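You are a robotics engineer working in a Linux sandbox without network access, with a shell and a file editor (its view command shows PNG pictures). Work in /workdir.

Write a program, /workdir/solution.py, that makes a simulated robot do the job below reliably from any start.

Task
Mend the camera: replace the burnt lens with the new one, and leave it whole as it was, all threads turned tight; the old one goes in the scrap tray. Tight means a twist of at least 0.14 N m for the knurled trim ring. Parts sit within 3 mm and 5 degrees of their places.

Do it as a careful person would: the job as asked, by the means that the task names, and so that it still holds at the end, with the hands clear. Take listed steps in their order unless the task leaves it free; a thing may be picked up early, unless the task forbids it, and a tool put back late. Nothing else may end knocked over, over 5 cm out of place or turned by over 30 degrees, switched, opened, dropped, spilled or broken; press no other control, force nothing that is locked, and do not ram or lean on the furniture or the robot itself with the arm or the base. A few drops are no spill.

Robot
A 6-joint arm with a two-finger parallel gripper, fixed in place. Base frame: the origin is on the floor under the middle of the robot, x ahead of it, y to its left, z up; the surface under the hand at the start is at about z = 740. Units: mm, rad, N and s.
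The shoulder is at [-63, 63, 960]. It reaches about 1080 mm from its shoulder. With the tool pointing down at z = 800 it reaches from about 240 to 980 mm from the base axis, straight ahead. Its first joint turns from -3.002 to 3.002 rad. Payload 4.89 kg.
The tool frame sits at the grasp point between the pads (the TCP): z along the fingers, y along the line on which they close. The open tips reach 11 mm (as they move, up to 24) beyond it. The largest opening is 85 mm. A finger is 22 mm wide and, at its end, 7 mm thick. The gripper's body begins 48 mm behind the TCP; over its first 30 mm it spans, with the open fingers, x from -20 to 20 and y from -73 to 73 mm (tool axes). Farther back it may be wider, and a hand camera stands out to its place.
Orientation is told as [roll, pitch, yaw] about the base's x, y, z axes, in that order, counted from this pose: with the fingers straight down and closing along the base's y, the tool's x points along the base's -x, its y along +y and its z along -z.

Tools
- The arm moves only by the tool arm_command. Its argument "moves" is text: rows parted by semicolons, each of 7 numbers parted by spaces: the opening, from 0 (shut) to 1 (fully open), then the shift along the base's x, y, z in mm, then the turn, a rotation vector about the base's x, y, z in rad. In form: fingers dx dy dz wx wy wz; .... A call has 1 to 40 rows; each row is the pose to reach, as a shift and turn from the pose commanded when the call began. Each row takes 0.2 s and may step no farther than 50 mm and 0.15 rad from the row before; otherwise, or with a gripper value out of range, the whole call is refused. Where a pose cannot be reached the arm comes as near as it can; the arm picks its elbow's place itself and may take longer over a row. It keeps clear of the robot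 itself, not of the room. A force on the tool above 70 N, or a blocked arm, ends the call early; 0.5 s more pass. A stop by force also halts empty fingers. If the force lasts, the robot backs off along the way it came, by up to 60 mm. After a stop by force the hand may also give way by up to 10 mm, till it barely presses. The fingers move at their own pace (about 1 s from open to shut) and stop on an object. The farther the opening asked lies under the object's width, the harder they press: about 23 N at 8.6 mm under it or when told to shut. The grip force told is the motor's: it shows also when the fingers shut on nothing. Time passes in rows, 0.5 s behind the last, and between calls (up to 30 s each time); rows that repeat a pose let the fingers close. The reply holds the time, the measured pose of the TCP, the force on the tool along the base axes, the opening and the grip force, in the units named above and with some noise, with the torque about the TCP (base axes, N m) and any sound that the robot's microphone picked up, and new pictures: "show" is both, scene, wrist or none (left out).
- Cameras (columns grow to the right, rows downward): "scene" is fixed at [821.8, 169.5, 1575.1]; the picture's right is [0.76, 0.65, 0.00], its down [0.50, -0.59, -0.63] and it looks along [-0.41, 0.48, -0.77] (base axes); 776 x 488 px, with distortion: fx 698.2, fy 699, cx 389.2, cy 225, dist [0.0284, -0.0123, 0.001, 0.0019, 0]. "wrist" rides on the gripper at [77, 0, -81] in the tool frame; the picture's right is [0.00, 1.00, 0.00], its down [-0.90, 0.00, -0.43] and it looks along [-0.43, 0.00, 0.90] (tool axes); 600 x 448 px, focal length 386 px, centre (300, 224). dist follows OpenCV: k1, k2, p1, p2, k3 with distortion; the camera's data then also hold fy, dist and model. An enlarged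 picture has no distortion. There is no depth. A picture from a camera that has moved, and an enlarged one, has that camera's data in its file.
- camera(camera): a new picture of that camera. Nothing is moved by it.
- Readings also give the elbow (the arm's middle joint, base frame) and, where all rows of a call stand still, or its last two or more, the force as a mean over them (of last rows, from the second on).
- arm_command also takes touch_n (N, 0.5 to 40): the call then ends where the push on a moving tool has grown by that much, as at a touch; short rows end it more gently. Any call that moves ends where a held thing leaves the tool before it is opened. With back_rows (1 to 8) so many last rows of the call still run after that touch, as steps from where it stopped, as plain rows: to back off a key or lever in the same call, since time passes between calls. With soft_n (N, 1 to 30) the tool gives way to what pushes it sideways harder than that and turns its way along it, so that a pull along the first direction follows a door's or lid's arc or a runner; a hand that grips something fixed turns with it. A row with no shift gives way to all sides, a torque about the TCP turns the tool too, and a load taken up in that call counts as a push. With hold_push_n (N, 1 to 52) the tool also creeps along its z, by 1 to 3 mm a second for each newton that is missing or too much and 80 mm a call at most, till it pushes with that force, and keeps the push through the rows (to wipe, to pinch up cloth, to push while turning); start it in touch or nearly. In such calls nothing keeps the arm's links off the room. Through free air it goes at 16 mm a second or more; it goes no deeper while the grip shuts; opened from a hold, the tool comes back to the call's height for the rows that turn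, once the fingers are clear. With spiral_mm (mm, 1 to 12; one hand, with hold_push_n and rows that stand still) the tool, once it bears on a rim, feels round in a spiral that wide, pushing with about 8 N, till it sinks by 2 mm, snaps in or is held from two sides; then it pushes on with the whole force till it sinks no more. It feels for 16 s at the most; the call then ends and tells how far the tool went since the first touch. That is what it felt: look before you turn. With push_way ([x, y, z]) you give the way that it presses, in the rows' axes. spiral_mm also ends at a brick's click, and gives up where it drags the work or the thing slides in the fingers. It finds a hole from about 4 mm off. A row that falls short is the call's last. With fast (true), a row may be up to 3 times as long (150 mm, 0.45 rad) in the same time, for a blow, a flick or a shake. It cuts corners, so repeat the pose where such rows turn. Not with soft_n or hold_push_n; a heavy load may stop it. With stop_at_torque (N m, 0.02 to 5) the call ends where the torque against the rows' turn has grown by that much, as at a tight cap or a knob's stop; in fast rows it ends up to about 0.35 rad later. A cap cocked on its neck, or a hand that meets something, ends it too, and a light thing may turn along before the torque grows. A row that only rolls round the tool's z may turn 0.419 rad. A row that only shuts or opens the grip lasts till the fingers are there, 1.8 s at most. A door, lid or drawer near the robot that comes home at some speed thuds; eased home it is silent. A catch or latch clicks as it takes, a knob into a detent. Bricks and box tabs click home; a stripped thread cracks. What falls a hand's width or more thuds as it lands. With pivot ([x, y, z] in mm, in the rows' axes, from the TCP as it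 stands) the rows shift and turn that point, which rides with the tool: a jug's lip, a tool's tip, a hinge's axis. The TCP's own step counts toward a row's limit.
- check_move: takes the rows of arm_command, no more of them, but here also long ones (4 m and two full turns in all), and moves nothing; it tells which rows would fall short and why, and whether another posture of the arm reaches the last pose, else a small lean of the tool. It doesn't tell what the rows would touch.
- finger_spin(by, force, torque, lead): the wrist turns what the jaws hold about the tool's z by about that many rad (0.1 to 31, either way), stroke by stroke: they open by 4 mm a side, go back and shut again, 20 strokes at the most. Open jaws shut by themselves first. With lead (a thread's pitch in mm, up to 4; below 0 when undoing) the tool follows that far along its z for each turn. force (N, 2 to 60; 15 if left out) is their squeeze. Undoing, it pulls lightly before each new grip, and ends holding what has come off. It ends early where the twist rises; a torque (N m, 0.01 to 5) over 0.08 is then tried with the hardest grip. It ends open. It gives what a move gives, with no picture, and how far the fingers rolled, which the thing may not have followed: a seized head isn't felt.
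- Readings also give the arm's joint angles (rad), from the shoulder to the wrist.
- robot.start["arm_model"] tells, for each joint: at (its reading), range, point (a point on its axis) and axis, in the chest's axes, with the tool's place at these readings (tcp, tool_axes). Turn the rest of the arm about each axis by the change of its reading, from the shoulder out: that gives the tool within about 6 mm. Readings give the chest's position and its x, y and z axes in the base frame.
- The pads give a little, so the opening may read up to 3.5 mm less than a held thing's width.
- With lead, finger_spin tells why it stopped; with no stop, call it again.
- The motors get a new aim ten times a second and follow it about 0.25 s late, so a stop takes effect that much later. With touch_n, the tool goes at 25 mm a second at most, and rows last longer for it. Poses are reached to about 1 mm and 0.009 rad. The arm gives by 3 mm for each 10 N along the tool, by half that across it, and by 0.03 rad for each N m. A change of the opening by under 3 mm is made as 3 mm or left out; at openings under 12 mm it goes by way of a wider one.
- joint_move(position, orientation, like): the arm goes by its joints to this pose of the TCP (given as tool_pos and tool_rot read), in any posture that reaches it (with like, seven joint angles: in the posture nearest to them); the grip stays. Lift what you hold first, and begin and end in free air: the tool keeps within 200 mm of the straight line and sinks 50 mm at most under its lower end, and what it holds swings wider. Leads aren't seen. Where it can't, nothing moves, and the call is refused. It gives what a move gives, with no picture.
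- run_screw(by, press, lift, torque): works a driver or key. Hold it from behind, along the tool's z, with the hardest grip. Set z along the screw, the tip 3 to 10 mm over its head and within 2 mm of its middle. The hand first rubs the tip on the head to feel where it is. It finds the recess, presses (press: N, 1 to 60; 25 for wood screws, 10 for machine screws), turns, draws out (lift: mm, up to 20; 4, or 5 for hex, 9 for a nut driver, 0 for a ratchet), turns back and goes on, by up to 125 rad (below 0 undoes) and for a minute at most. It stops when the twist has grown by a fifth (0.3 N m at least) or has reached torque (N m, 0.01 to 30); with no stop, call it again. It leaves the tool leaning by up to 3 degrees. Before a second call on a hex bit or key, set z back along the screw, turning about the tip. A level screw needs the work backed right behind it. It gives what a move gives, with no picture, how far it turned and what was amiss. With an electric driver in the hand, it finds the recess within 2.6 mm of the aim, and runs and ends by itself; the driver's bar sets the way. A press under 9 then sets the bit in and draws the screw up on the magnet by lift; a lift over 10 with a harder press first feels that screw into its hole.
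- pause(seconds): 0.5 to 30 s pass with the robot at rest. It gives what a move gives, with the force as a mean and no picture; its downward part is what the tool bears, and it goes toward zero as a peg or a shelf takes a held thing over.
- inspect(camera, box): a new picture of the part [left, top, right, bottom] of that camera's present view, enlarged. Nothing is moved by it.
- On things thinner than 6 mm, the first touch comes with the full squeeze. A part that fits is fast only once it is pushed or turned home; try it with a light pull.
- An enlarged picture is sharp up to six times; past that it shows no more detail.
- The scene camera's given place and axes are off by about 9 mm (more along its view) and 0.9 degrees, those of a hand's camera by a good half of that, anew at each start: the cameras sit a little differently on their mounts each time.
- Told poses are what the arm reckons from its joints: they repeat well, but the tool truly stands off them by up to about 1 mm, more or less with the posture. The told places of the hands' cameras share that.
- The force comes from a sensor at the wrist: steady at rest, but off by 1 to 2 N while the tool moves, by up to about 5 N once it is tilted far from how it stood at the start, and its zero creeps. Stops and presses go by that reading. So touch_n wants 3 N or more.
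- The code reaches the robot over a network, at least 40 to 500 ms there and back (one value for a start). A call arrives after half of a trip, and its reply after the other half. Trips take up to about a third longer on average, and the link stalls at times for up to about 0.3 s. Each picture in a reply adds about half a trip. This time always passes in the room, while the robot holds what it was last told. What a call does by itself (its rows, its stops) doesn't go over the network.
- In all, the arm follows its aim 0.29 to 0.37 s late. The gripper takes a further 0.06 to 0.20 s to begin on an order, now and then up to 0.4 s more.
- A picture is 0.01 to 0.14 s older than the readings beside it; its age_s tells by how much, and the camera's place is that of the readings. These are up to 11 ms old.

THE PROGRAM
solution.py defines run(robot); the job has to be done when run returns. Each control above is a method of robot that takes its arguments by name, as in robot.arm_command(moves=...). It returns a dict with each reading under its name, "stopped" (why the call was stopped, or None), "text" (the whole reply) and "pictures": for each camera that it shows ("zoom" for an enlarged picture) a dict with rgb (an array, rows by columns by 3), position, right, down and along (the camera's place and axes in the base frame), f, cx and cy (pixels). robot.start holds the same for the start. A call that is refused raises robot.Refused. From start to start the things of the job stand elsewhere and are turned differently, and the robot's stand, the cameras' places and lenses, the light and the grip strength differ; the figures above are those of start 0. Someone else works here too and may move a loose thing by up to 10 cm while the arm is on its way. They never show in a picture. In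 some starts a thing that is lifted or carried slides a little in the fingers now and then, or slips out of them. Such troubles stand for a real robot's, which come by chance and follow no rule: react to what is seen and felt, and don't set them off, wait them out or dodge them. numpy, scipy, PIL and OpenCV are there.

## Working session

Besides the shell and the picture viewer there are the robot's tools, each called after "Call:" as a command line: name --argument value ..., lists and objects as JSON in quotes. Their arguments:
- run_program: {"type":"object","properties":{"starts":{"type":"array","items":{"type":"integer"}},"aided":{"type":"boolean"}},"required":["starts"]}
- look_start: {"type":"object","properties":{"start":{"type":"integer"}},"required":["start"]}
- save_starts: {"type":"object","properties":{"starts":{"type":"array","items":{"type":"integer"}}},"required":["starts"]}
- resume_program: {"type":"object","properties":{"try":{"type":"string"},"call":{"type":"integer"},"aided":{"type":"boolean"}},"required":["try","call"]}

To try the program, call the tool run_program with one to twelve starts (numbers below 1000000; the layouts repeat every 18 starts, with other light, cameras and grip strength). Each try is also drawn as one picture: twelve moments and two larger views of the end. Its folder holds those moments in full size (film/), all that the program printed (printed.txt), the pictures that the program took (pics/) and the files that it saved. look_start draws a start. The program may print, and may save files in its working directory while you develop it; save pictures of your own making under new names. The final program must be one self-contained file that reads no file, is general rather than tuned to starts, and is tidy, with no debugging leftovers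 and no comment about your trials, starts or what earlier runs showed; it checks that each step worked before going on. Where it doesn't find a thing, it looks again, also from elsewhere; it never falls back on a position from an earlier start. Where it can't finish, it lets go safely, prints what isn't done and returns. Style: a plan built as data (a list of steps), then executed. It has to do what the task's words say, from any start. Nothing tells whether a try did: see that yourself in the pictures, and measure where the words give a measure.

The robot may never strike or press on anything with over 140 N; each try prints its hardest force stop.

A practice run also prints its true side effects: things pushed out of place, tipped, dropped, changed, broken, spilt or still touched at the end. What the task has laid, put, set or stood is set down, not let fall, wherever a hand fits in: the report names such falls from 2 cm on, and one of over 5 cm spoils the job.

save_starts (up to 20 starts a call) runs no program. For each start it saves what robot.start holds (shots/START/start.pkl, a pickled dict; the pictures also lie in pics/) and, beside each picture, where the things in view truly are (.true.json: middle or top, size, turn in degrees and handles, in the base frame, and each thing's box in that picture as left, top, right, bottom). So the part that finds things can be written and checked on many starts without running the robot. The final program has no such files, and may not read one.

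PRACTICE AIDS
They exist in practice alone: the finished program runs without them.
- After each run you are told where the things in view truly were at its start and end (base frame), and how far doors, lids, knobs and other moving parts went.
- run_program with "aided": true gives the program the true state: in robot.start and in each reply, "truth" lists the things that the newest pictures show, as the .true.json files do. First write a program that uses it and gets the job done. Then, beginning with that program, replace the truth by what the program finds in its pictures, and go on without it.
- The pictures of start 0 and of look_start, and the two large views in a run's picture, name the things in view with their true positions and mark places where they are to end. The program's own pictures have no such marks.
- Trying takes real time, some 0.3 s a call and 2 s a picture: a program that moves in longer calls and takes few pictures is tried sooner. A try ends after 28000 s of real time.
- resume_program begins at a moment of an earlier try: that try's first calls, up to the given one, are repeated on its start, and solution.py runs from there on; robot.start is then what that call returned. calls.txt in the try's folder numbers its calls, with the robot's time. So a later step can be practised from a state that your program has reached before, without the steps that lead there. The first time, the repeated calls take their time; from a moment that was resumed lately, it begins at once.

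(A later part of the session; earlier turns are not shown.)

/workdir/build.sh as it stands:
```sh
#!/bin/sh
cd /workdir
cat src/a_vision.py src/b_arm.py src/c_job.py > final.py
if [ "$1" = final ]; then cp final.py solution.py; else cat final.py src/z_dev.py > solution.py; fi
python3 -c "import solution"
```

```bash
cd /workdir && sed -n 421,900p src/c_job.py; cat src/z_dev.py; cat h_tumble.py; cat h_drop.py
```

```text
            view.cover(self.held.corners(self.held_pose()), margin=6)
        return view

    def look_round(self):
        return self.mask_held(self.camera.wide(margin=4))

    def examine(self, thing, guess, radius=10):
        """The pose of a thing that lies about as guessed, from a close-up; None if it is not there."""
        view = self.mask_held(self.camera.close_up(thing.middle(guess), thing.radius + radius + 8))
        place = at_height(thing.middle(guess), self.bench_height)
        pose, quality = guess, 0.0
        for fitter, start in ((fit_level, Pose.upright(place, guess.yaw)), (fit_fallen, place), (fit_askew, guess)):
            other, better = fitter(view, thing, start, radius)
            if better > quality + 0.12 and self.could_lie(thing, other) and thing.coloured_right(view, other):
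                pose, quality = other, better
            if max(quality, better) > thing.sure + 0.2 or thing is self.tray:
                break
        sure = thing.sure + 0.1 * (pose.tilt > FALLEN)
        return pose.spun_like(thing.pose or guess, thing.period) if quality > sure else None

    def could_lie(self, thing, pose):
        """Whether a pose keeps a thing out of the bench and the camera's base."""
        corners = thing.corners(pose)
        ground = self.bench_height + 25 * (apart(corners, self.base.position) < 30)
        return (corners[:, 2] - ground).min() > -6

    def spot(self, thing, view, centre, radius, tilts=(0,)):
        """Looks for a thing in a wide view and makes sure of it in a close-up."""
        centre, pace = at_height(centre, self.bench_height), max(2.5, thing.radius / 12)
        guesses = sweep(view, thing.outline, thing.rests(tilts), centre, radius, pace, count=3)
        poses = (self.examine(thing, guess) for score, guess in guesses if score > 0.25)
        return next((pose for pose in poses if pose), None)

    def sightings_of(self, thing):
        """Tries one place after the other: on the camera, round the thing's last place, everywhere."""
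        centre = (thing.pose or self.base).position
        if isinstance(thing, Part) and thing.pose and apart(centre, self.base.position) < 50:
            self.stand_back(self.base.position, 10, 110)
            yield self.check_mounted(thing)
            yield self.examine(thing, self.base.shifted((thing.seat + 4) * UP), 16)
        for back, side in ((0, 0), (90, 0), (30, -80)):
            self.stand_back(centre, back, 170, side)
            yield from self.scan(thing, self.look_round(), centre, 170)
        for view in self.overlook():
            yield from self.scan(thing, view, self.base.position, 400)

    def scan(self, thing, view, centre, radius):
        """Looks for a thing between the other parts, first for it upright and then for it fallen over."""
        view.cover(self.base.apply(discs((33, 8), (33, 25))))
        for other in self.standing():
            if other is not thing and other is not self.tray:
                view.cover(other.corners(other.pose), margin=1)
        yield self.spot(thing, view, centre, radius)
        yield self.spot(thing, view, centre, radius, thing.falls)

    def search(self, thing):
        if not self.held:
            self.arm.set_fingers(FULL_OPENING)
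        pose = next((pose for pose in self.sightings_of(thing) if pose), None)
        if not pose:
            raise Trouble(f"the {thing.name} is not to be seen")
        thing.pose = pose

    def confirm(self, thing, pose):
        """Notes where a thing was seen, or searches for it if it was not."""
        if pose:
            thing.pose = pose
        else:
            self.search(thing)

    def find_tray(self):
        self.stand_back(self.tray.pose.position, -20, 80)
        self.confirm(self.tray, self.examine(self.tray, self.tray.pose, 15))

    def in_camera(self, part):
        """Whether a part was last seen standing on the camera's axis."""
        return part is not self.held and apart(part.pose.position, self.base.position) < 3 and part.pose.tilt < 0.07

    def seated(self, part):
        rise = part.pose.position[2] - self.bench_height - part.seat
        square = part is not self.new_lens or abs(wrap(part.pose.yaw - self.base.yaw, part.period)) < 0.08
        return self.in_camera(part) and square and -2 < rise < 2 + part.thread

    def poise(self, part, tool):
        """Takes the hand to just clear of a part, on its way in to a pose."""
        over, aim = part.clear_of(part.pose, tool), self.aim_of(tool)
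        self.travel(over, aim, over[2] + 50 * abs(aim[1]))
        self.arm.go(over, pace=5, touch=8)

    def hover_over(self, part):
        """Brings the open hand over a part, wherever it now is, and gives the tool's pose for the grip."""
        for _ in range(6):
            self.arm.set_fingers(part.opening)
            last = part.pose
            if self.in_camera(part):
                tool = tool_pose(last.position + part.grip_height * UP, self.upright())
                self.travel(tool.position, self.upright())
                pose = self.check_mounted(part)
            else:
                tool = self.best_hand(part, last)
                above = tool_pose(part.middle(last), [0, 0, self.aim_of(tool)[2]])
                self.poise(part, above if last.tilt > FALLEN else tool)
                pose = self.examine(part, last)
            self.confirm(part, pose)
            shift = part.middle(part.pose) - part.middle(last)
            if pose and np.linalg.norm(shift) < 4 and pose.axis @ last.axis > 0.99:
                if pose.tilt < FALLEN:
                    return tool.shifted(shift)
                tool = self.best_hand(part, pose)
                self.poise(part, tool)
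                return tool
        raise Trouble(f"the {part.name} does not stay in one place")

    def check_mounted(self, part):
        """The pose of a part that should sit in its place, from a close-up; None if it is not there."""
        expected = Pose.upright(self.base.position + part.seat * UP, part.pose.yaw)
        view = self.camera.close_up(part.middle(expected), part.radius + 12)
        poses = [expected.shifted(height * UP).spun(yaw) for height in (0, 3, 7, 12, 17) for yaw in part.yaws]
        guesses = [pose for _, pose in match(view, part.mounted_outline, poses, grid(3, 0.75), 0.5, 4, 0)]
        askew, better = best_fit([view], part.mounted_outline, [expected, *guesses], LOOSE)
        places = [expected.position, (expected.position + at_height(askew.position, expected.position[2])) / 2]
        level = [Pose.upright(place, pose.yaw) for place in places for pose in (expected, askew)]
        pose, quality = best_fit([view], part.mounted_outline, level, LEVEL)
        if better > quality + 0.1 or (part is self.trim and better > quality - 0.05):
            pose, quality = askew, better
            if part is self.dome:
                pose = Pose.upright(part.middle(askew) - part.height / 2 * UP)
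        return pose.spun_like(expected, part.period) if quality > 0.47 else None

    # ------------------------------------------------------------ handling

    def held_pose(self):
        return self.arm.tool.carry(self.grip)

    def reach_round(self, part):
        """Puts the open fingers round a part."""
        tool = self.hover_over(part)
        part.home = part.home or part.pose
        self.arm.settle(tool.apply(tool.local(self.arm.position) * UP), 1.0)
        touched = self.arm.lower(tool.position, pace=2.5, touch=6, leg=15, back=-tool.axis)
        if touched and np.linalg.norm(self.arm.position - tool.position) > 3:
            raise Trouble(f"the fingers have met something on their way round the {part.name}")
        self.arm.settle(tool.position, 0.5)

    def take_hold(self, part):
        width = part.width_at(part.pose)
        self.arm.set_fingers(width - part.squeeze)
        if abs(self.arm.gap - width) > 3.5 or not self.arm.holds():
            self.arm.set_fingers(part.opening)
            raise Trouble(f"the fingers have missed the {part.name}")
        self.arm.gripping = True
        seen = self.arm.tool.relative(part.pose)
        square = seen.nudged(np.array([0, 0, 0, *np.cross(seen.axis, seen.axis * [1, 0, 1])]))
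        self.held, self.grip = part, square.shifted(part.middle(seen) * [1, 0, 1] - part.middle(square))

    def pick_up(self, part):
        """Lifts a part and has it hang upright from the hand."""
        for _ in range(5):
            self.lift(part)
            if abs(self.hanging_tilt()) < FALLEN:
                return
            self.turn_over()
        raise Trouble(f"the {part.name} cannot be stood upright")

    def lift(self, part):
        if self.held is not part:
            if self.held:
                self.lay_aside(self.held)
            self.reach_round(part)
            self.take_hold(part)
        pose = self.held_pose()
        clear = self.bench_height + (part.entry + 4 if apart(pose.position, self.base.position) < 30 else 15)
        rise = clear - part.corners(pose)[:, 2].min()
        if rise > 0 and self.arm.move(self.arm.position + rise * UP, pace=3, touch=40):
            raise Trouble(f"the {part.name} does not come free")
        self.measure_grip()

    def hanging_tilt(self):
        """By how much the hand has to lean for the held part to be upright."""
        return np.arctan2(self.grip.axis[0], -self.grip.axis[2])

    def turn_over(self):
        """Lays the held part down with the hand leaning sideways: upright, or failing that on its side."""
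        part, spot = self.held, self.free_spot(60)
        self.measure_grip()
        tilt = self.hanging_tilt()
        on_edge = np.pi / 2 in part.falls and tilt > 2
        lean = np.clip(tilt - np.pi / 2 * on_edge, 0, MOST_LEAN) * (tilt < 2.9)
        outward = np.arctan2(spot[1], spot[0])
        tools = [self.resting(tool_pose(spot, [0, lean, outward + turn]), spot[2]) for turn in LEAN_TURNS]
        choices = [(tool, 0) for tool in tools if self.arm.reaches(tool.position, self.aim_of(tool))]
        self.put_down(self.roomiest(part, choices))
        if part.pose.tilt < 0.9:
            part.pose = Pose.upright(at_height(part.pose.position, spot[2]))

    def measure_grip(self):
        """Sees how the held part sits in the fingers, where it may have slid or swung.  Gives the view."""
        part, tool, last = self.held, self.arm.tool, self.held_pose()
        outline = part.outline
        if part is self.dome:
            outline = partial(outline, squeeze=max(0.0, 1 - self.arm.gap / 46.9) * self.grip.turn[1])
        view = self.camera.close_up(part.middle(last), part.radius + 18)
        x, y, z = tool.turn.T
        still = np.zeros(3)
        slight = np.array([[*0.3 * x, *still], [*0.7 * y, *still], [*still, *0.1 * last.axis]])
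        slid = np.vstack([slight, [[*3 * x, *still], [*3 * z, *still], [*still, *0.1 * y], [*still, *0.01 * x]]])
        spun = [last.spun(spin) for spin in (part.yaws if part is self.trim else [0])]
        swung = [pose.nudged(np.array([*still, *swing * y]))
                 for swing in np.radians(np.arange(-40, 41, 5)) for pose in spun]
        guesses = match(view, outline, swung, grid(15, 1.2) @ np.array([x, z, y]), 0.8, count=4, spacing=0)
        pose, quality = best_fit([view], outline, spun, slight)
        other, better = best_fit([view], outline, [pose] + [guess for _, guess in guesses], slid)
        if better > quality + 0.12:
            pose, quality = other, better
        if quality > 0.7 * part.sure:
            self.grip = tool.relative(pose.spun_like(last, part.period))
        return view

    def hand_for(self, target, most=0.4):
        """The pose of the tool that brings the held part to an upright pose, leaning by `most` rad at most."""
        hanging = FINGERS_DOWN @ self.grip.turn
        lean = leaning(hanging[:, 2], most if hanging[2, 2] < np.cos(0.025) else 0).T
        yaw = target.yaw - Pose(UP, leaning(hanging[:, 2]).T @ hanging).yaw
        turn = Pose.upright(UP, yaw).turn @ lean @ FINGERS_DOWN
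        return Pose(target.position - turn @ self.grip.position, turn)

    def turn_needed(self, target):
        """How far from its usual yaw the hand has to turn to bring the held part to a pose."""
        return self.aim_of(self.hand_for(target))[2] - self.home_yaw

    def release(self):
        part = self.held
        part.pose, self.held = self.held_pose(), None
        self.arm.set_fingers(part.opening)
        self.arm.go(part.clear_of(part.pose, self.arm.tool), pace=8)

    def resting(self, tool, height):
        """The tool's pose raised or lowered until the held part or the fingers just rest at a height."""
        points = np.vstack([self.held.corners(tool.carry(self.grip)), fingertips(tool, self.arm.gap)])
        return tool.shifted((height - points[:, 2].min()) * UP)

    def put_down(self, tool):
        """Lowers the held part until it touches, with the tool about at a pose, and lets go of it."""
        down = tool.position
        self.arm.go(at_height(down, self.arm.position[2]), self.aim_of(tool))
        floor = down + (self.bench_height - 6 - fingertips(tool, self.arm.gap)[:, 2].min()) * UP
        touched = self.arm.lower(down + 4 * UP, pace=3, touch=5) or self.arm.lower(floor, pace=0.8, touch=3.5)
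        if not touched or self.arm.position[2] > down[2] + 10:
            self.arm.go(self.arm.position + 25 * UP)
            self.bench.plain &= apart(self.bench.cells, down) > 10
            raise Trouble(f"the {self.held.name} has not come to rest")
        self.release()

    def set_down(self, spot):
        """Stands the held part on a level surface and sees that it has stayed there."""
        part, target = self.held, Pose.upright(spot)
        self.measure_grip()
        turn = self.aim_of(self.best_hand(part, target))[2] - self.home_yaw
        self.put_down(self.resting(self.hand_for(target.spun(turn - self.turn_needed(target))), spot[2]))
        part.pose = Pose.upright(at_height(part.pose.position, spot[2]), part.pose.yaw)
        part.pose = self.examine(part, part.pose) or part.pose

    def sight_dome(self, view):
        """Notes where the dome stands, which has play, as seen through the held trim ring.  Tells if it is there."""
        guesses = [self.base.shifted(self.dome.seat * UP + shift) for shift in grid(1.2, 1.2)]
        pose, quality = best_fit([view], self.dome.mounted_outline, guesses, LEVEL)
        there = quality > 0.47 and apart(pose.position, self.base.position) < 3
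        if there:
            self.dome.pose = Pose.upright(pose.position)
        return there

    def tool_for(self, foot):
        """Where the TCP has to be for the held part's underside to be at a point."""
        return foot - self.arm.tool.turn @ self.grip.position

    def line_up(self, seat, offset, tolerance):
        """Brings the held part level and just over what it goes on.  Tells whether it got there untouched."""
        part = self.held
        centre = (part.guide.pose if part.guide else self.base).position
< truncated lines 280-405 >
...gripping = False
        self.arm.move()
        if self.held and not self.arm.holds():
            pose = self.held_pose()
            self.held.pose = Pose.upright(at_height(pose.position, self.bench_height), pose.yaw)
            lost, self.held = self.held, None
            self.arm.go(self.arm.position + 15 * UP)
            self.arm.set_fingers(FULL_OPENING)
            self.search(lost)
        self.arm.gripping = self.held is not None

    def attempt(self, action, *arguments):
        for trial in range(6):
            try:
                if trial:
                    self.take_stock()
                action(self, *arguments)
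                return True
            except (Trouble, self.robot.Refused, ValueError, IndexError) as trouble:
                print("Trouble:", trouble)
        return False

    def let_go(self):
        """Lowers the held part until it rests on whatever is under it, and opens the fingers."""
        if self.held:
            self.arm.lower(at_height(self.arm.position, self.bench_height + 15), pace=2, touch=4)
            self.release()

    def give_up(self):
        if self.held and not self.attempt(Job.lay_aside, self.held):
            self.attempt(Job.let_go)
        self.attempt(Job.withdraw)


def plan(job):
    return [
        ("find the camera", Job.find_camera),
        ("calibrate the wrist camera", Job.calibrate_camera),
        ("find the tray, the new lens and free room", Job.survey),
        ("feel the height of the bench", Job.feel_bench),
        ("unscrew the trim ring", Job.unscrew, job.trim),
        ("lay the trim ring aside", Job.lay_aside, job.trim),
        ("lay the dome aside", Job.lay_aside, job.dome),
        ("lay the lamp ring aside", Job.lay_aside, job.lamp),
        ("put the burnt lens in the scrap tray", Job.scrap, job.old_lens),
        ("measure the empty socket", Job.measure_socket),
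        ("put the new lens in", Job.install, job.new_lens),
        ("put the lamp ring back", Job.install, job.lamp),
        ("put the dome back", Job.install, job.dome),
        ("put the trim ring back", Job.install, job.trim),
        ("turn the trim ring tight", Job.tighten, job.trim),
        ("see that the burnt lens is still in the tray", Job.scrap, job.old_lens),
        ("take the hand away", Job.withdraw),
    ]


def run(robot):
    job = Job(robot)
    steps = plan(job)
    for index, (description, *step) in enumerate(steps):
        if not job.attempt(*step):
            job.give_up()
            print("Not done:", "; ".join(later[0] for later in steps[index:]))
            return
    print("The camera is mended.")


# ---- practice only
import pickle, time, traceback
_run = run
import builtins
_LOG = open('log.txt', 'w')
def print(*a, **k):
    builtins.print(*a, file=_LOG, flush=True)
    if str(a[0]).startswith(('Trouble', 'Not done', 'The camera', 'Traceback', '!')): builtins.print(*a)
_NAMES = {"trim ring": "knurled trim ring", "dome": "clear dome", "scrap tray": "wdc scrap"}
_S = dict(truth={}, calls=0, views=[], depth=0, job=None, t=0)
class _Robot:
    def __init__(s, r):
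        s.r = r; s.Refused = r.Refused; s.start = RESUME['reply'] if RESUME else r.start; s.seen(r.start)
    def seen(s, r):
        _S['t'] = r.get('time_s', _S['t'])
        for t in r.get('truth') or []:
            o = _S['truth'].get(t['name']); j = _S['job']
            k = 'centre' if 'centre' in t else 'top'
            h = j and j.held and _NAMES.get(j.held.name, j.held.name)
            if o and t['name'] not in (h, 'leaflet', _S.get('lastheld')) and k in t and np.linalg.norm(np.subtract(o[k], t[k])) > 5:
                print('   MOVED', t['name'], o[k], '->', t[k], t.get('yaw'), t.get('tilt'), 'call', _S['calls'])
            _S['truth'][t['name']] = t
        if _S['job'] and r.get('pictures'): _S['lastheld'] = _S['job'].held and _NAMES.get(_S['job'].held.name, _S['job'].held.name)
    def __getattr__(s, n):
        f = getattr(s.r, n)
        def g(**k):
            _S['calls'] += 1
            r = f(**k); s.seen(r)
            if n == 'finger_spin': print('   spin', k, r['stopped'], r['tool_pos'], r['tool_rot'], r.get('fingers rolled'), r['opening'])
            elif r.get('stopped'): print('   stop@%d' % _S['calls'], r['stopped'].replace('the force on the tool changed by as much as was asked', 'touch').split('; the commanded')[0][:150], r['tool_pos'], r['force'], r['opening'])
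            if n != 'check_move':
                for l in r['text'].split('\n'):
                    if 'sound' in l or 'heard' in l or 'out of reach' in l or 'microphone' in l: print('   note@%d' % _S['calls'], l[:140])
            return r
        return g
def _tr(name):
    t = _S['truth'].get(_NAMES.get(name, name))
    return t and ' TRUE %s foot %s yaw %s tilt %s' % ((t.get('centre') or t['top'])[:2], t.get('foot_top_z', [0])[0], t.get('yaw'), t.get('tilt')) or ''
def _f(v):
    if isinstance(v, Pose): return '<%.1f %.1f %.1f y%.0f t%.1f>' % (*v.position, np.degrees(v.yaw), np.degrees(v.tilt))
    if isinstance(v, Thing): return v.name
    if isinstance(v, (tuple, list)): return '(' + ' '.join(_f(q) for q in v) + ')'
    if isinstance(v, np.ndarray): return str(v.round(2).tolist())
    if isinstance(v, float): return '%.2f' % v
    return '' if isinstance(v, View) or callable(v) else str(v)
def _wrap(name):
    f = getattr(Job, name)
    def g(self, *a, **k):
        _S['q'] = []
        r = f(self, *a, **k)
        th = next((q for q in a if isinstance(q, Thing)), self.held)
        if name == 'measure_grip':
            ax = self.grip.axis
            print('   grip@%d' % _S['calls'], th.name, '[%.2f %.2f %.2f]' % tuple(self.grip.position), 'pitch %.1f roll %.1f' % (np.degrees(np.arctan2(ax[0], -ax[2])), np.degrees(ax[1])), 'q', _S['q'], 'gap', self.arm.gap, 'gf', self.arm.reply.get('grip_force'), _f(self.held_pose()), _tr(th.name))
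        elif name == 'free_spot': print('   spot@%d' % _S['calls'], _f(r))
        else: print('   %s@%d' % (name, _S['calls']), th and th.name, _f(r), 'q', _S['q'], _tr(th.name) if th else '')
        return r
    setattr(Job, name, g)
for _n in ('examine', 'check_mounted', 'measure_grip', 'free_spot'): _wrap(_n)
_sd = Job.sight_dome
def _sdw(self, view):
    _S['q'] = []; r = _sd(self, view); print('   dome@%d' % _S['calls'], r, (self.dome.pose.position - self.base.position).round(2), _S['q'], _tr('dome')); return r
Job.sight_dome = _sdw
_lu = Job.line_up
def _luw(self, seat, offset, tol):
    r = _lu(self, seat, offset, tol); g = self.held.guide; c = (g.pose if g else self.base).position; a = heading(self.arm.aim[2]); d = self.held_pose().position - c
    print('   lined@%d' % _S['calls'], r, 'ahead %.2f side %.2f' % (d @ a, d @ np.cross(UP, a)), 'foot %.1f' % (self.held_pose().position[2] - self.bench_height)); return r
Job.line_up = _luw
_rel = Job.release
def _relw(self):
    print('   release@%d' % _S['calls'], self.held.name, (self.held_pose().position - self.base.position).round(1)); _rel(self)
Job.release = _relw
_bf = best_fit
def best_fit(*a, **k):
    r = _bf(*a, **k); _S.setdefault('q', []).append(round(r[1], 2)); return r
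_ff = fit_fallen
def fit_fallen(*a, **k):
    r = _ff(*a, **k); _S.setdefault('q', []).append('F%.2f' % r[1]); return r
_cal = calibrate
def calibrate(*a, **k):
    r = _cal(*a, **k); print('   cal', r[0].round(3).tolist(), _f(r[1]), np.round(r[2], 2)); return r
_view = WristCamera.view
def _v(self, picture, margin):
    n = _S['calls']; j = _S['job']
    cv2.imwrite('v%03d.png' % n, np.asarray(picture['rgb'])[..., ::-1])
    _S['views'].append(dict(call=n, file='v%03d.png' % n, pic={k: np.array(v).tolist() for k, v in picture.items() if k != 'rgb'}, fix=self.fix.tolist(), tool=self.arm.reply['tool_pos'], rot=self.arm.reply['tool_rot'], gap=self.arm.gap, margin=margin, truth=dict(_S['truth']), held=j.held and j.held.name, base=j.base and [j.base.position.tolist(), j.base.yaw], grip=j.held and [j.grip.position.tolist(), j.grip.turn.tolist()]))
    return _view(self, picture, margin)
WristCamera.view = _v
_init = Job.__init__
def _i(self, robot): _init(self, robot); _S['job'] = self
Job.__init__ = _i
_plan = plan
def _pk(p): return p and (p.position.tolist(), p.turn.tolist())
def _un(p): return p and Pose(*p)
def _save(j, index):
    b = j.bench
    st = dict(index=index, fix=j.camera.fix.tolist(), base=_pk(j.base), home_yaw=float(j.home_yaw), held=j.held and j.held.name, grip=_pk(j.grip), aim=j.arm.aim.tolist(), opening=j.arm.opening, reply={k: j.arm.reply[k] for k in ('opening', 'tool_pos', 'tool_rot', 'joint angles', 'grip_force')},
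              things={t.name: (_pk(t.pose), (isinstance(t, Part) or None), _pk(getattr(t, 'home', None))) for t in j.things}, truth=_S['truth'],
              bench=b and (b.cells[140, 140].tolist(), np.packbits(b.seen).tobytes(), np.packbits(b.plain).tobytes(), b.tint.tolist()))
    pickle.dump(st, open('state%03d.pkl' % _S['calls'], 'wb'))
def _load(j, st):
    j.camera.fix = np.array(st['fix']); j.base = _un(st['base']); j.home_yaw = st['home_yaw']; j.grip = _un(st['grip']); j.arm.aim = np.array(st['aim']); j.arm.opening = st['opening']
    for t in j.things:
        p, m, h = st['things'][t.name]; t.pose = _un(p)
        if m is not None: t.home = _un(h)
        if t.name == st['held']: j.held = t; j.arm.gripping = True
    c, seen, plain, tint = st['bench']; b = j.bench = BenchMap(np.array(c)); b.tint = np.array(tint)
    b.seen, b.plain = (np.unpackbits(np.frombuffer(q, np.uint8))[:b.seen.size].reshape(b.seen.shape) > 0 for q in (seen, plain))
    _S['truth'] = st['truth']
    j.measure_socket_done = True
RESUME = None
def HOOK(job, steps): pass
def plan(job):
    def named(i, d, f):
        def g(*a):
            print('== %s @%d t=%.0f cpu=%.0f' % (d, _S['calls'], _S['t'], time.process_time())); _S['step'] = i; _save(job, i); return f(*a)
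        return g
    steps = [(d, named(i, d, f), *a) for i, (d, f, *a) in enumerate(_plan(job))]
    if RESUME:
        _load(job, RESUME); steps = steps[RESUME['index']:]
        steps = HOOK(job, steps) or steps
    return steps
_stock = Job.take_stock
def _ts(self):
    _save(self, _S['step']); print('   stock@%d' % _S['calls'], self.held and self.held.name, self.arm.position, self.arm.gap, self.arm.reply.get('grip_force')); _stock(self)
Job.take_stock = _ts
def run(robot):
    try: _run(_Robot(robot))
    except Exception: print(traceback.format_exc())
    finally:
        pickle.dump(_S['views'], open('views.pkl', 'wb'))
        b = _S['job'].bench
        if b is not None: cv2.imwrite('map.png', np.dstack([b.seen * 80, b.plain * 120, np.clip(b.room() * 3, 0, 255)]).astype(np.uint8))

# ---- tumble test
_FLIP = np.diag([1.0, -1, -1])
def _flipped(outline, h):
    def f(eye):
        r = outline(eye @ _FLIP + h * UP).copy()
        for k in (PLACE, ALONG, AWAY): r[:, k] = r[:, k] @ _FLIP
        r[:, 2] += h
        return r
    return f
def _tumble(job, part):
    rng = _D.setdefault('rng', np.random.default_rng(abs(hash(tuple(job.base.position.round(3)))) % 2**32))
    if part.name in _D: return
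    _D[part.name] = 1
    if part in (job.trim, job.lamp) and rng.random() < 0.6:
        o, h = part.outline, part.height
        part.outline = _flipped(o, h); part.pose = part.pose.carry(Pose(h * UP, _FLIP))
        try:
            job.pick_up(part)
            job.travel(job.free_spot(40) + rng.normal(0, 15, 3) * [1, 1, 0], job.upright(rng.uniform(-1, 1)))
        finally: part.outline = o
    else:
        g = Job.grips_from_above
        def leaned(self, p, pose):
            for t, c in g(self, p, pose):
                w = pose.apply(max(p.waist, 9 if p is not job.dome else 12) * UP)
                a = self.aim_of(t); a[:2] = 0, -0.42
                t = tool_pose(w, a); t = t.shifted((6 - tip_reach(p.width)) * t.axis)
                yield t.shifted(max(0, self.bench_height + 1 - fingertips(t, p.width)[:, 2].min()) * UP), c
        Job.grips_from_above = leaned
        try: job.lift(part)
        finally: Job.grips_from_above = g
        spot = job.free_spot(60) + rng.normal(0, 20, 3) * [1, 1, 0]
        job.arm.go(spot + 110 * UP, np.array([0, 1.3, np.arctan2(spot[1], spot[0]) + rng.choice([-1, 1]) * rng.uniform(1.0, 1.3)]))
        job.arm.go(spot + rng.uniform(45, 60) * UP, touch=5)
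    job.arm.set_fingers(85)
    print('! TUMBLED', part.name, 'call', _S['calls'])
    job.take_stock()
_D = {}
_srch = Job.search
def _sw(self, thing):
    c = _S['calls']
    try: _srch(self, thing)
    finally: print('! searched', thing.name, c, '->', _S['calls'], _f(thing.pose), thing.middle(thing.pose).round(1), _tr(thing.name))
Job.search = _sw
_to = Job.turn_over
def _tow(self):
    p = self.held; t = np.degrees(self.hanging_tilt()); _to(self)
    print('! turned', p.name, 'hanging %.0f' % t, 'aim', np.degrees(self.arm.aim - self.upright()).round(), 'call', _S['calls'])
Job.turn_over = _tow
_plan0 = _plan
def _plan(job):
    s = _plan0(job); T = lambda p: ('tumble ' + p.name, _tumble, p)
    return s[:8] + [T(job.old_lens)] + s[8:10] + [T(job.new_lens), s[10], T(job.lamp), s[11], T(job.dome), s[12], T(job.trim)] + s[13:]

# ---- drop test
_D = dict(rng=None, todo=None, n=0)
_getattr = _Robot.__getattr__
def _ga(s, n):
    g = _getattr(s, n)
    if n != 'arm_command': return g
    def h(**k):
        j = _S['job']
        if _D['rng'] is None:
            _D['rng'] = rng = np.random.default_rng(abs(hash(tuple(s.start['force']) + tuple(s.start['tool_pos']))) % 2**32)
            _D['todo'] = {int(i): int(rng.integers(0, 3)) for i in rng.choice(DROP_STEPS, DROPS, replace=False)}
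        rows = [[float(v) for v in r.split()] for r in k['moves'].split(';')]
        st = _S.get('step')
        if j and j.held and j.arm.gripping and st in _D['todo'] and np.linalg.norm(rows[-1][1:4]) > 12 and rows[-1][3] > -3:
            _D['todo'][st] -= 1
            if _D['todo'][st] < 0 or np.linalg.norm(rows[-1][1:3]) > 100 and _D['rng'].random() < .6:
                del _D['todo'][st]
                i = int(_D['rng'].integers(0, len(rows) - 1)); o = min(1, (j.held.width + 8) / 85)
                new = rows[:i] + [[o] + rows[min(m, i + 2, len(rows) - 1)][1:] for m in range(i, i + 6)]
                r = g(moves=';'.join(' '.join('%.4f' % v for v in q) for q in new[:40]))
                p = tool_pose(r['tool_pos'], r['tool_rot']).carry(j.grip).position - j.base.position
                r = g(moves=';'.join(['%.4f 0 0 0 0 0 0' % rows[0][0]] * 2))
                print('! DROP', j.held.name, 'at', p.round(0), 'call', _S['calls'])
                r = dict(r); r['stopped'] = 'test drop'
                return r
        return g(**k)
    return h
_Robot.__getattr__ = _ga
_srch = Job.search
def _sw(self, thing):
    c = _S['calls']
    try: _srch(self, thing)
    finally: print('! searched', thing.name, c, '->', _S['calls'], _f(thing.pose), _tr(thing.name))
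Job.search = _sw
DROP_STEPS, DROPS = [5, 6, 7, 8, 10, 11, 12, 13], 2
```

```bash
cd /workdir && sed -n 690,830p src/c_job.py
```

```text
        return there

    def tool_for(self, foot):
        """Where the TCP has to be for the held part's underside to be at a point."""
        return foot - self.arm.tool.turn @ self.grip.position

    def line_up(self, seat, offset, tolerance):
        """Brings the held part level and just over what it goes on.  Tells whether it got there untouched."""
        part = self.held
        centre = (part.guide.pose if part.guide else self.base).position
        mouth = Pose(at_height(centre + offset, self.bench_height + part.entry + 3), seat.turn)
        tool = self.hand_for(mouth)
        if np.abs(self.aim_of(tool) - self.arm.aim).max() > 0.01:
            self.arm.go(at_height(tool.position, self.arm.position[2]), self.aim_of(tool))
        over = self.tool_for(mouth.position)
        if self.arm.position[2] > over[2] + 1.5:
            self.arm.settle(over, 0.8)
            if self.arm.lower(over, pace=3, touch=5, leg=20):
                return False
        self.arm.settle(over, tolerance)
        return True

    def sink_to(self, height):
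        """Lowers the held part straight down to a height over the bench.  Tells whether it got there untouched."""
        goal = self.tool_for(self.base.position + height * UP)
        return not self.arm.move(at_height(self.arm.position, goal[2]), pace=1, touch=3.5)

    def insert(self, seat):
        """Feels the held part into its place, trying a little to each side if it does not go in."""
        part, ahead = self.held, heading(self.arm.aim[2])
        offsets = [forth * ahead + side * np.cross(UP, ahead) for forth, side in SEARCH_PATTERN]
        self.measure_grip()
        self.line_up(seat, offsets[0], 1.0)
        for trial, offset in enumerate(offsets):
            view = self.measure_grip()
            guide_there = part is not self.trim or self.sight_dome(view)
            if self.line_up(seat, offset, 0.35) and self.sink_to(max(part.entry - 8, part.seat + 2)):
                if part.guide:
                    self.arm.settle(self.tool_for(seat.position + offset), 0.35)
                self.sink_to(part.seat - 1.5)
            height = self.held_pose().position[2] - self.bench_height
            if height < part.seat + part.thread + min(part.guided, 1.3 + trial / 2):
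                return
            self.arm.go(self.arm.position + max(3, part.entry + 3 - height) * UP, pace=3)
            if not guide_there:
                break
        self.lay_aside(part)
        raise Trouble(f"the {part.name} does not go in")

    # ------------------------------------------------------------ the steps

    def unscrew(self, part):
        if not self.in_camera(part):
            return
        self.reach_round(part)
        for _ in range(3):
            stop = self.arm.spin(by=-25, force=30, lead=-THREAD_PITCH)
            part.pose = part.pose.spun(-self.arm.reply.get("fingers rolled", 0.0))
            if "come off" in stop:
                part.pose = Pose.upright(self.arm.position - (part.grip_height + 1) * UP, part.pose.yaw)
                self.take_hold(part)
                return
        self.arm.set_fingers(part.opening)
        raise Trouble(f"the {part.name} has not come off its thread")

    def lay_aside(self, part):
        self.pick_up(part)
        self.set_down(self.free_spot(part.radius))

    def in_tray(self, part):
        x, y, z = self.tray.pose.local(part.middle(part.pose))
        return part is not self.held and abs(x) < 52 and abs(y) < 47 and z < 22

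    def scrap(self, part):
        if not self.in_tray(part):
            self.pick_up(part)
            self.find_tray()
            self.travel(self.tray.pose.position, self.upright())
            self.set_down(at_height(self.tray.pose.position, self.bench_height + TRAY_FLOOR))
        self.check_scrap(part)

    def check_scrap(self, part):
        self.arm.set_fingers(FULL_OPENING)
        self.find_tray()
        self.confirm(part, self.examine(part, part.pose))
        if not self.in_tray(part):
            raise Trouble(f"the {part.name} is not in the tray")

    def check_seat(self, part):
        """Looks whether a part that was left in its place is still there."""
        if self.seated(part):
            self.travel(self.base.position, self.upright())
            self.confirm(part, self.check_mounted(part))

    def install(self, part):
        """Puts a part in its place, turned as it was, once all that goes under it is in place."""
        if self.seated(part):
            return
        if part.guide and not self.held and apart(part.pose.position, self.base.position) > 50:
            self.check_seat(part.guide)
            self.install(part.guide)
        self.pick_up(part)
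        seat = Pose.upright(self.base.position + part.seat * UP, part.home.yaw)
        if abs(self.turn_needed(seat)) > 1.1:
            seat = seat.spun_like(seat.spun(-self.turn_needed(seat)), part.period)
        tool = self.hand_for(seat)
        self.travel(tool.position, self.aim_of(tool))
        self.insert(seat)
        self.release()
        self.confirm(part, self.check_mounted(part))
        if not self.seated(part):
            raise Trouble(f"the {part.name} does not sit right")

    def tighten(self, part):
        self.install(part)
        self.reach_round(part)
        for _ in range(3):
            stop = self.arm.spin(by=20, force=20, lead=THREAD_PITCH, torque=TIGHTENING_TORQUE)
            if stop:
                break
        self.arm.set_fingers(FULL_OPENING)
        self.arm.go(self.arm.position + 45 * UP, pace=8)
        self.arm.go(aim=self.upright())
        self.confirm(part, self.check_mounted(part))
        if "torque asked for" not in stop or not self.seated(part) or (part.pose.position - part.home.position)[2] > 1.2:
            self.unscrew(part)
            raise Trouble(f"the {part.name} has not gone tight on its seat")

    def withdraw(self):
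        self.stand_back(self.base.position, 150, 190)

    # ------------------------------------------------------------ when things go wrong

    def take_stock(self):
        """Finds out whether the part is still in the fingers."""
        self.arm.gripping = False
        self.arm.move()
        if self.held and not self.arm.holds():
            pose = self.held_pose()
            self.held.pose = Pose.upright(at_height(pose.position, self.bench_height), pose.yaw)
            lost, self.held = self.held, None
```

```bash
cd /workdir && ./build.sh && cat h_tumble.py >> solution.py && python3 -c "import solution" && echo ok
```

```text
ok
```

Call:
run_program --starts '[56,57,58,59]' --aided true

```text
start 56: the program ran to its end; ended at 1126 s after 665 calls; force stops 0; side effects: none; picture: runs/037_start56/film.png
truly, at the start (base frame, mm): new lens middle [490.0, 611.0, 752.0], turned -134.0 degrees; lamp ring middle [510.0, 710.0, 776.0], turned 0.0 degrees; clear dome middle [510.0, 710.0, 792.0], turned 0.0 degrees; knurled trim ring middle [510.0, 710.0, 774.0], turned 0.0 degrees; burnt lens middle [510.0, 710.0, 778.0], turned 0.0 degrees; wdc scrap top [373.0, 632.0, 744.0], turned 163.0 degrees; scrap tray middle [373.0, 632.0, 753.0], turned 163.0 degrees; keypad board middle [160.0, 640.0, 764.0], turned 0.0 degrees; switch plate middle [160.0, 720.0, 756.0], turned 0.0 degrees; plate holder middle [160.0, 720.0, 747.0], turned 0.0 degrees
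truly, at the end (base frame, mm): new lens middle [510.0, 710.0, 778.0], turned 180.0 degrees; lamp ring middle [510.0, 710.0, 776.0], turned -30.0 degrees; clear dome middle [510.0, 710.0, 792.0], turned 55.0 degrees; knurled trim ring middle [510.0, 710.0, 774.0], turned -37.0 degrees; burnt lens middle [373.0, 631.0, 756.0], turned 95.0 degrees; wdc scrap top [373.0, 632.0, 744.0], turned 163.0 degrees; scrap tray middle [373.0, 632.0, 753.0], turned 163.0 degrees; keypad board middle [160.0, 640.0, 764.0], turned 0.0 degrees; switch plate middle [160.0, 720.0, 756.0], turned 0.0 degrees; plate holder middle [160.0, 720.0, 747.0], turned 0.0 degrees; camera parts holder middle [695.0, 730.0, 743.0], turned 0.0 degrees; volume knob middle [160.0, 795.0, 753.0], turned 0.0 degrees; leaflet middle [569.0, 976.0, 873.0], turned -1.0 degrees
! TUMBLED burnt lens call 124
! searched burnt lens 127 -> 134 <588.3 360.0 753.5 y80 t107.9> [577.1 362.1 749.8]  TRUE [578.0, 362.0] foot 735.0 yaw 80.0 tilt 106
! turned burnt lens hanging 94 aim [ -0.  70. -51.] call 166
! TUMBLED new lens call 227
! searched new lens 230 -> 236 <445.3 375.4 762.9 y-67 t179.6> [445.3 375.3 750.9]  TRUE [446.0, 376.0] foot 740.0 yaw 91.0 tilt 180
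Trouble: the fingers have met something on their way round the new lens
! searched new lens 251 -> 257 <442.1 394.0 753.9 y35 t108.0> [448.5 384.6 750.2]  TRUE [449.0, 385.0] foot 735.0 yaw 124.0 tilt 107
! turned new lens hanging 84 aim [ -0.  70. -51.] call 286
! TUMBLED lamp ring call 332
! searched lamp ring 335 -> 340 <444.6 505.7 739.7 y-90 t0.0> [444.6 505.7 744.2]  TRUE [445.0, 506.0] foot 740.0 yaw -30.0 tilt 0
! TUMBLED dome call 384
! searched dome 387 -> 394 <512.7 440.1 774.3 y45 t135.3> [506.5 452.5 760.3]  TRUE [507.0, 453.0] foot 726.0 yaw 32.0 tilt 137
! turned dome hanging 91 aim [ -0.  70. -79.] call 427
! turned trim ring hanging 157 aim [  0.  67. -63.] call 495
! turned trim ring hanging 67 aim [ -0.  67. -63.] call 527
! TUMBLED trim ring call 545
! searched trim ring 548 -> 553 <571.1 553.3 754.0 y49 t179.9> [571.1 553.3 747. ]  TRUE [572.0, 554.0] foot 780.0 yaw -97.0 tilt 180
! turned trim ring hanging 156 aim [  0.  66. -63.] call 585
! turned trim ring hanging 67 aim [  0.  67. -63.] call 618
The camera is mended.

start 57: the program ran to its end; ended at 1908 s after 680 calls; force stops 0; side effects: wdc lens on the floor; picture: runs/037_start57/film.png
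truly, at the start (base frame, mm): new lens middle [723.0, 554.0, 752.0], turned -93.0 degrees; lamp ring middle [660.0, 660.0, 776.0], turned 0.0 degrees; clear dome middle [660.0, 660.0, 792.0], turned 0.0 degrees; knurled trim ring middle [660.0, 660.0, 774.0], turned 0.0 degrees; burnt lens middle [660.0, 660.0, 778.0], turned 0.0 degrees; wdc scrap top [567.0, 510.0, 744.0], turned -9.0 degrees; scrap tray middle [567.0, 510.0, 753.0], turned -9.0 degrees; keypad board middle [310.0, 590.0, 764.0], turned 0.0 degrees
truly, at the end (base frame, mm): lamp ring middle [552.0, 749.0, 744.0], turned 30.0 degrees; clear dome middle [715.0, 464.0, 760.0], turned 0.0 degrees; knurled trim ring middle [504.0, 666.0, 747.0], turned 15.0 degrees; burnt lens middle [567.0, 510.0, 756.0], turned -112.0 degrees; wdc scrap top [567.0, 510.0, 744.0], turned -9.0 degrees; scrap tray middle [567.0, 510.0, 753.0], turned -9.0 degrees; keypad board middle [310.0, 590.0, 764.0], turned 0.0 degrees; switch plate middle [310.0, 670.0, 756.0], turned 0.0 degrees; plate holder middle [310.0, 670.0, 747.0], turned 0.0 degrees; volume knob middle [310.0, 745.0, 753.0], turned 0.0 degrees; camera parts holder middle [845.0, 680.0, 743.0], turned 0.0 degrees; leaflet middle [727.0, 933.0, 873.0], turned 3.0 degrees
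! TUMBLED burnt lens call 126
! searched burnt lens 129 -> 135 <644.2 394.1 739.8 y-112 t0.0> [644.2 394.1 751.8]  TRUE [645.0, 394.0] foot 740.0 yaw -112.0 tilt 0
! TUMBLED new lens call 190
! searched new lens 193 -> 258 <639.9 302.0 739.8 y41 t0.0> [639.9 302.  751.8]  TRUE [1704.0, 26.0] foot 0.0 yaw -96.0 tilt 0
Trouble: the new lens is not to be seen
! searched new lens 263 -> 328 <639.9 302.0 739.8 y41 t0.0> [639.9 302.  751.8]  TRUE [1704.0, 26.0] foot 0.0 yaw -96.0 tilt 0
Trouble: the new lens is not to be seen
! searched new lens 333 -> 398 <639.9 302.0 739.8 y41 t0.0> [639.9 302.  751.8]  TRUE [1704.0, 26.0] foot 0.0 yaw -96.0 tilt 0
Trouble: the new lens is not to be seen
! searched new lens 403 -> 468 <639.9 302.0 739.8 y41 t0.0> [639.9 302.  751.8]  TRUE [1704.0, 26.0] foot 0.0 yaw -96.0 tilt 0
Trouble: the new lens is not to be seen
! searched new lens 473 -> 538 <639.9 302.0 739.8 y41 t0.0> [639.9 302.  751.8]  TRUE [1704.0, 26.0] foot 0.0 yaw -96.0 tilt 0
Trouble: the new lens is not to be seen
! searched new lens 543 -> 608 <639.9 302.0 739.8 y41 t0.0> [639.9 302.  751.8]  TRUE [1704.0, 26.0] foot 0.0 yaw -96.0 tilt 0
Trouble: the new lens is not to be seen
! searched new lens 613 -> 678 <639.9 302.0 739.8 y41 t0.0> [639.9 302.  751.8]  TRUE [1704.0, 26.0] foot 0.0 yaw -96.0 tilt 0
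Trouble: the new lens is not to be seen
Not done: put the new lens in; tumble lamp ring; put the lamp ring back; tumble dome; put the dome back; tumble trim ring; put the trim ring back; turn the trim ring tight; see that the burnt lens is still in the tray; take the hand away

start 58: the program ran to its end; ended at 2577 s after 879 calls; force stops 0; side effects: none; picture: runs/037_start58/film.png
truly, at the start (base frame, mm): new lens middle [480.0, 579.0, 752.0], turned -25.0 degrees; lamp ring middle [610.0, 660.0, 776.0], turned 0.0 degrees; clear dome middle [610.0, 660.0, 792.0], turned 0.0 degrees; knurled trim ring middle [610.0, 660.0, 774.0], turned 0.0 degrees; burnt lens middle [610.0, 660.0, 778.0], turned 0.0 degrees; wdc scrap top [440.0, 710.0, 744.0], turned 0.0 degrees; keypad case middle [80.0, 650.0, 750.0], turned 0.0 degrees; keypad board middle [260.0, 590.0, 764.0], turned 0.0 degrees; switch plate middle [260.0, 670.0, 756.0], turned 0.0 degrees; plate holder middle [260.0, 670.0, 747.0], turned 0.0 degrees
truly, at the end (base frame, mm): new lens middle [610.0, 659.0, 778.0], turned -90.0 degrees; lamp ring middle [329.0, 318.0, 759.0], turned -162.0 degrees; clear dome middle [695.0, 492.0, 760.0], turned 0.0 degrees; knurled trim ring middle [605.0, 534.0, 747.0], turned 0.0 degrees; burnt lens middle [439.0, 710.0, 756.0], turned -95.0 degrees; wdc scrap top [440.0, 710.0, 744.0], turned 0.0 degrees; scrap tray middle [440.0, 710.0, 753.0], turned 0.0 degrees; keypad board middle [260.0, 590.0, 764.0], turned 0.0 degrees; switch plate middle [260.0, 670.0, 756.0], turned 0.0 degrees; plate holder middle [260.0, 670.0, 747.0], turned 0.0 degrees; volume knob middle [260.0, 745.0, 753.0], turned 0.0 degrees; camera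 parts holder middle [795.0, 680.0, 743.0], turned 0.0 degrees; leaflet middle [646.0, 931.0, 873.0], turned -2.0 degrees
! TUMBLED burnt lens call 122
! searched burnt lens 125 -> 131 <524.7 416.7 753.4 y-66 t108.0> [529.4 406.4 749.7]  TRUE [529.0, 407.0] foot 735.0 yaw 24.0 tilt 106
! turned burnt lens hanging 84 aim [  0.  70. -82.] call 160
! TUMBLED new lens call 219
! searched new lens 222 -> 229 <604.2 406.1 739.5 y8 t0.0> [604.2 406.1 751.5]  TRUE [604.0, 406.0] foot 740.0 yaw -82.0 tilt 0
! searched new lens 233 -> 239 <545.8 336.0 739.5 y8 t0.0> [545.8 336.  751.5]  TRUE [546.0, 337.0] foot 740.0 yaw -82.0 tilt 0
! TUMBLED lamp ring call 284
! searched lamp ring 287 -> 333 <484.4 676.5 772.7 y59 t63.3> [488.4 676.5 774.8]  TRUE [329.0, 318.0] foot 732.0 yaw -162.0 tilt 90
! searched lamp ring 340 -> 358 <391.2 731.4 758.5 y60 t93.5> [386.7 731.4 758.2]  TRUE [329.0, 318.0] foot 732.0 yaw -162.0 tilt 90
! searched lamp ring 362 -> 426 <391.2 731.4 758.5 y60 t93.5> [386.7 731.4 758.2]  TRUE [329.0, 318.0] foot 732.0 yaw -162.0 tilt 90
Trouble: the lamp ring is not to be seen
! searched lamp ring 433 -> 488 <485.8 676.6 770.6 y52 t63.8> [489.8 676.6 772.6]  TRUE [329.0, 318.0] foot 732.0 yaw -162.0 tilt 90
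! searched lamp ring 492 -> 509 <391.5 700.5 754.2 y60 t93.2> [387.  700.5 753.9]  TRUE [329.0, 318.0] foot 732.0 yaw -162.0 tilt 90
! searched lamp ring 513 -> 577 <391.5 700.5 754.2 y60 t93.2> [387.  700.5 753.9]  TRUE [329.0, 318.0] foot 732.0 yaw -162.0 tilt 90
Trouble: the lamp ring is not to be seen
! searched lamp ring 584 -> 595 <459.8 665.8 758.5 y158 t92.4> [459.8 661.3 758.3]  TRUE [329.0, 318.0] foot 732.0 yaw -162.0 tilt 90
! searched lamp ring 599 -> 663 <459.8 665.8 758.5 y158 t92.4> [459.8 661.3 758.3]  TRUE [329.0, 318.0] foot 732.0 yaw -162.0 tilt 90
Trouble: the lamp ring is not to be seen
! searched lamp ring 670 -> 735 <459.8 665.8 758.5 y158 t92.4> [459.8 661.3 758.3]  TRUE [329.0, 318.0] foot 732.0 yaw -162.0 tilt 90
Trouble: the lamp ring is not to be seen
! searched lamp ring 742 -> 806 <459.8 665.8 758.5 y158 t92.4> [459.8 661.3 758.3]  TRUE [329.0, 318.0] foot 732.0 yaw -162.0 tilt 90
Trouble: the lamp ring is not to be seen
! searched lamp ring 813 -> 877 <459.8 665.8 758.5 y158 t92.4> [459.8 661.3 758.3]  TRUE [329.0, 318.0] foot 732.0 yaw -162.0 tilt 90
Trouble: the lamp ring is not to be seen
Not done: put the lamp ring back; tumble dome; put the dome back; tumble trim ring; put the trim ring back; turn the trim ring tight; see that the burnt lens is still in the tray; take the hand away

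start 59: the program ran to its end; ended at 2145 s after 822 calls; force stops 0; side effects: none; picture: runs/037_start59/film.png
truly, at the start (base frame, mm): new lens middle [482.0, 611.0, 752.0], turned 90.0 degrees; lamp ring middle [560.0, 710.0, 776.0], turned 0.0 degrees; clear dome middle [560.0, 710.0, 792.0], turned 0.0 degrees; knurled trim ring middle [560.0, 710.0, 774.0], turned 0.0 degrees; burnt lens middle [560.0, 710.0, 778.0], turned 0.0 degrees; wdc scrap top [381.0, 677.0, 744.0], turned 14.0 degrees
truly, at the end (base frame, mm): new lens middle [560.0, 710.0, 778.0], turned 90.0 degrees; lamp ring middle [560.0, 710.0, 776.0], turned 60.0 degrees; clear dome middle [514.0, 489.0, 759.0], turned 118.0 degrees; knurled trim ring middle [591.0, 581.0, 747.0], turned -1.0 degrees; burnt lens middle [386.0, 656.0, 756.0], turned 20.0 degrees; wdc scrap top [381.0, 677.0, 744.0], turned 14.0 degrees; scrap tray middle [381.0, 677.0, 753.0], turned 14.0 degrees; keypad board middle [210.0, 640.0, 764.0], turned 0.0 degrees; switch plate middle [210.0, 720.0, 756.0], turned 0.0 degrees; plate holder middle [210.0, 720.0, 747.0], turned 0.0 degrees; camera parts holder middle [745.0, 730.0, 743.0], turned 0.0 degrees; volume knob middle [210.0, 795.0, 753.0], turned 0.0 degrees; leaflet middle [631.0, 965.0, 873.0], turned 0.0 degrees
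 791.1 y-21 t92.4> [314.  628.7 790.2]  TRUE [514.0, 489.0] foot 728.0 yaw 118.0 tilt 159
! searched dome 494 -> 534 <440.1 685.9 785.7 y-20 t94.1> [421.  681.1 784.3]  TRUE [514.0, 489.0] foot 728.0 yaw 118.0 tilt 159
! searched dome 538 -> 546 <281.4 703.5 769.9 y-85 t116.0> [299.2 703.5 761.3]  TRUE [514.0, 489.0] foot 728.0 yaw 118.0 tilt 159
! searched dome 550 -> 556 <436.1 666.5 774.4 y-47 t134.0> [422.3 663.  760.7]  TRUE [514.0, 489.0] foot 728.0 yaw 118.0 tilt 159
Trouble: the dome does not stay in one place
! searched dome 563 -> 606 <433.9 714.4 764.1 y-47 t94.6> [414.8 709.6 762.6]  TRUE [514.0, 489.0] foot 728.0 yaw 118.0 tilt 159
! searched dome 610 -> 625 <352.7 708.9 770.5 y75 t118.0> [357.  692.  761.2]  TRUE [514.0, 489.0] foot 728.0 yaw 118.0 tilt 159
! searched dome 629 -> 636 <326.5 645.2 788.4 y-49 t97.1> [307.6 640.3 786. ]  TRUE [514.0, 489.0] foot 728.0 yaw 118.0 tilt 159
! searched dome 640 -> 650 <392.6 622.3 786.2 y-145 t88.9> [387.8 641.4 786.6]  TRUE [514.0, 489.0] foot 728.0 yaw 118.0 tilt 159
! searched dome 654 -> 662 <331.6 637.6 794.9 y-53 t93.0> [312.5 632.8 793.9]  TRUE [514.0, 489.0] foot 728.0 yaw 118.0 tilt 159
! searched dome 666 -> 679 <415.3 655.7 774.8 y-53 t136.4> [402.1 652.3 760.4]  TRUE [514.0, 489.0] foot 728.0 yaw 118.0 tilt 159
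Trouble: the dome does not stay in one place
! searched dome 686 -> 693 <366.5 713.0 770.3 y100 t117.5> [370.8 696.  761.1]  TRUE [514.0, 489.0] foot 728.0 yaw 118.0 tilt 159
Trouble: the fingers have missed the dome
! searched dome 730 -> 738 <331.1 639.9 764.7 y-31 t96.3> [312.1 635.1 762.6]  TRUE [514.0, 489.0] foot 728.0 yaw 118.0 tilt 159
! searched dome 742 -> 767 <293.9 745.3 764.5 y-137 t96.9> [313.5 745.6 762.1]  TRUE [514.0, 489.0] foot 728.0 yaw 118.0 tilt 159
! searched dome 771 -> 780 <384.3 634.3 794.0 y5 t113.8> [379.8 651.8 786. ]  TRUE [514.0, 489.0] foot 728.0 yaw 118.0 tilt 159
! searched dome 784 -> 792 <332.2 639.7 764.2 y122 t95.1> [313.1 635.1 762.4]  TRUE [514.0, 489.0] foot 728.0 yaw 118.0 tilt 159
! searched dome 796 -> 810 <415.7 655.7 774.7 y123 t136.0> [402.4 652.3 760.4]  TRUE [514.0, 489.0] foot 728.0 yaw 118.0 tilt 159
! searched dome 814 -> 820 <346.5 707.5 770.4 y-84 t117.6> [350.8 690.5 761.3]  TRUE [514.0, 489.0] foot 728.0 yaw 118.0 tilt 159
Trouble: the dome does not stay in one place
Not done: put the dome back; tumble trim ring; put the trim ring back; turn the trim ring tight; see that the burnt lens is still in the tray; take the hand away
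```

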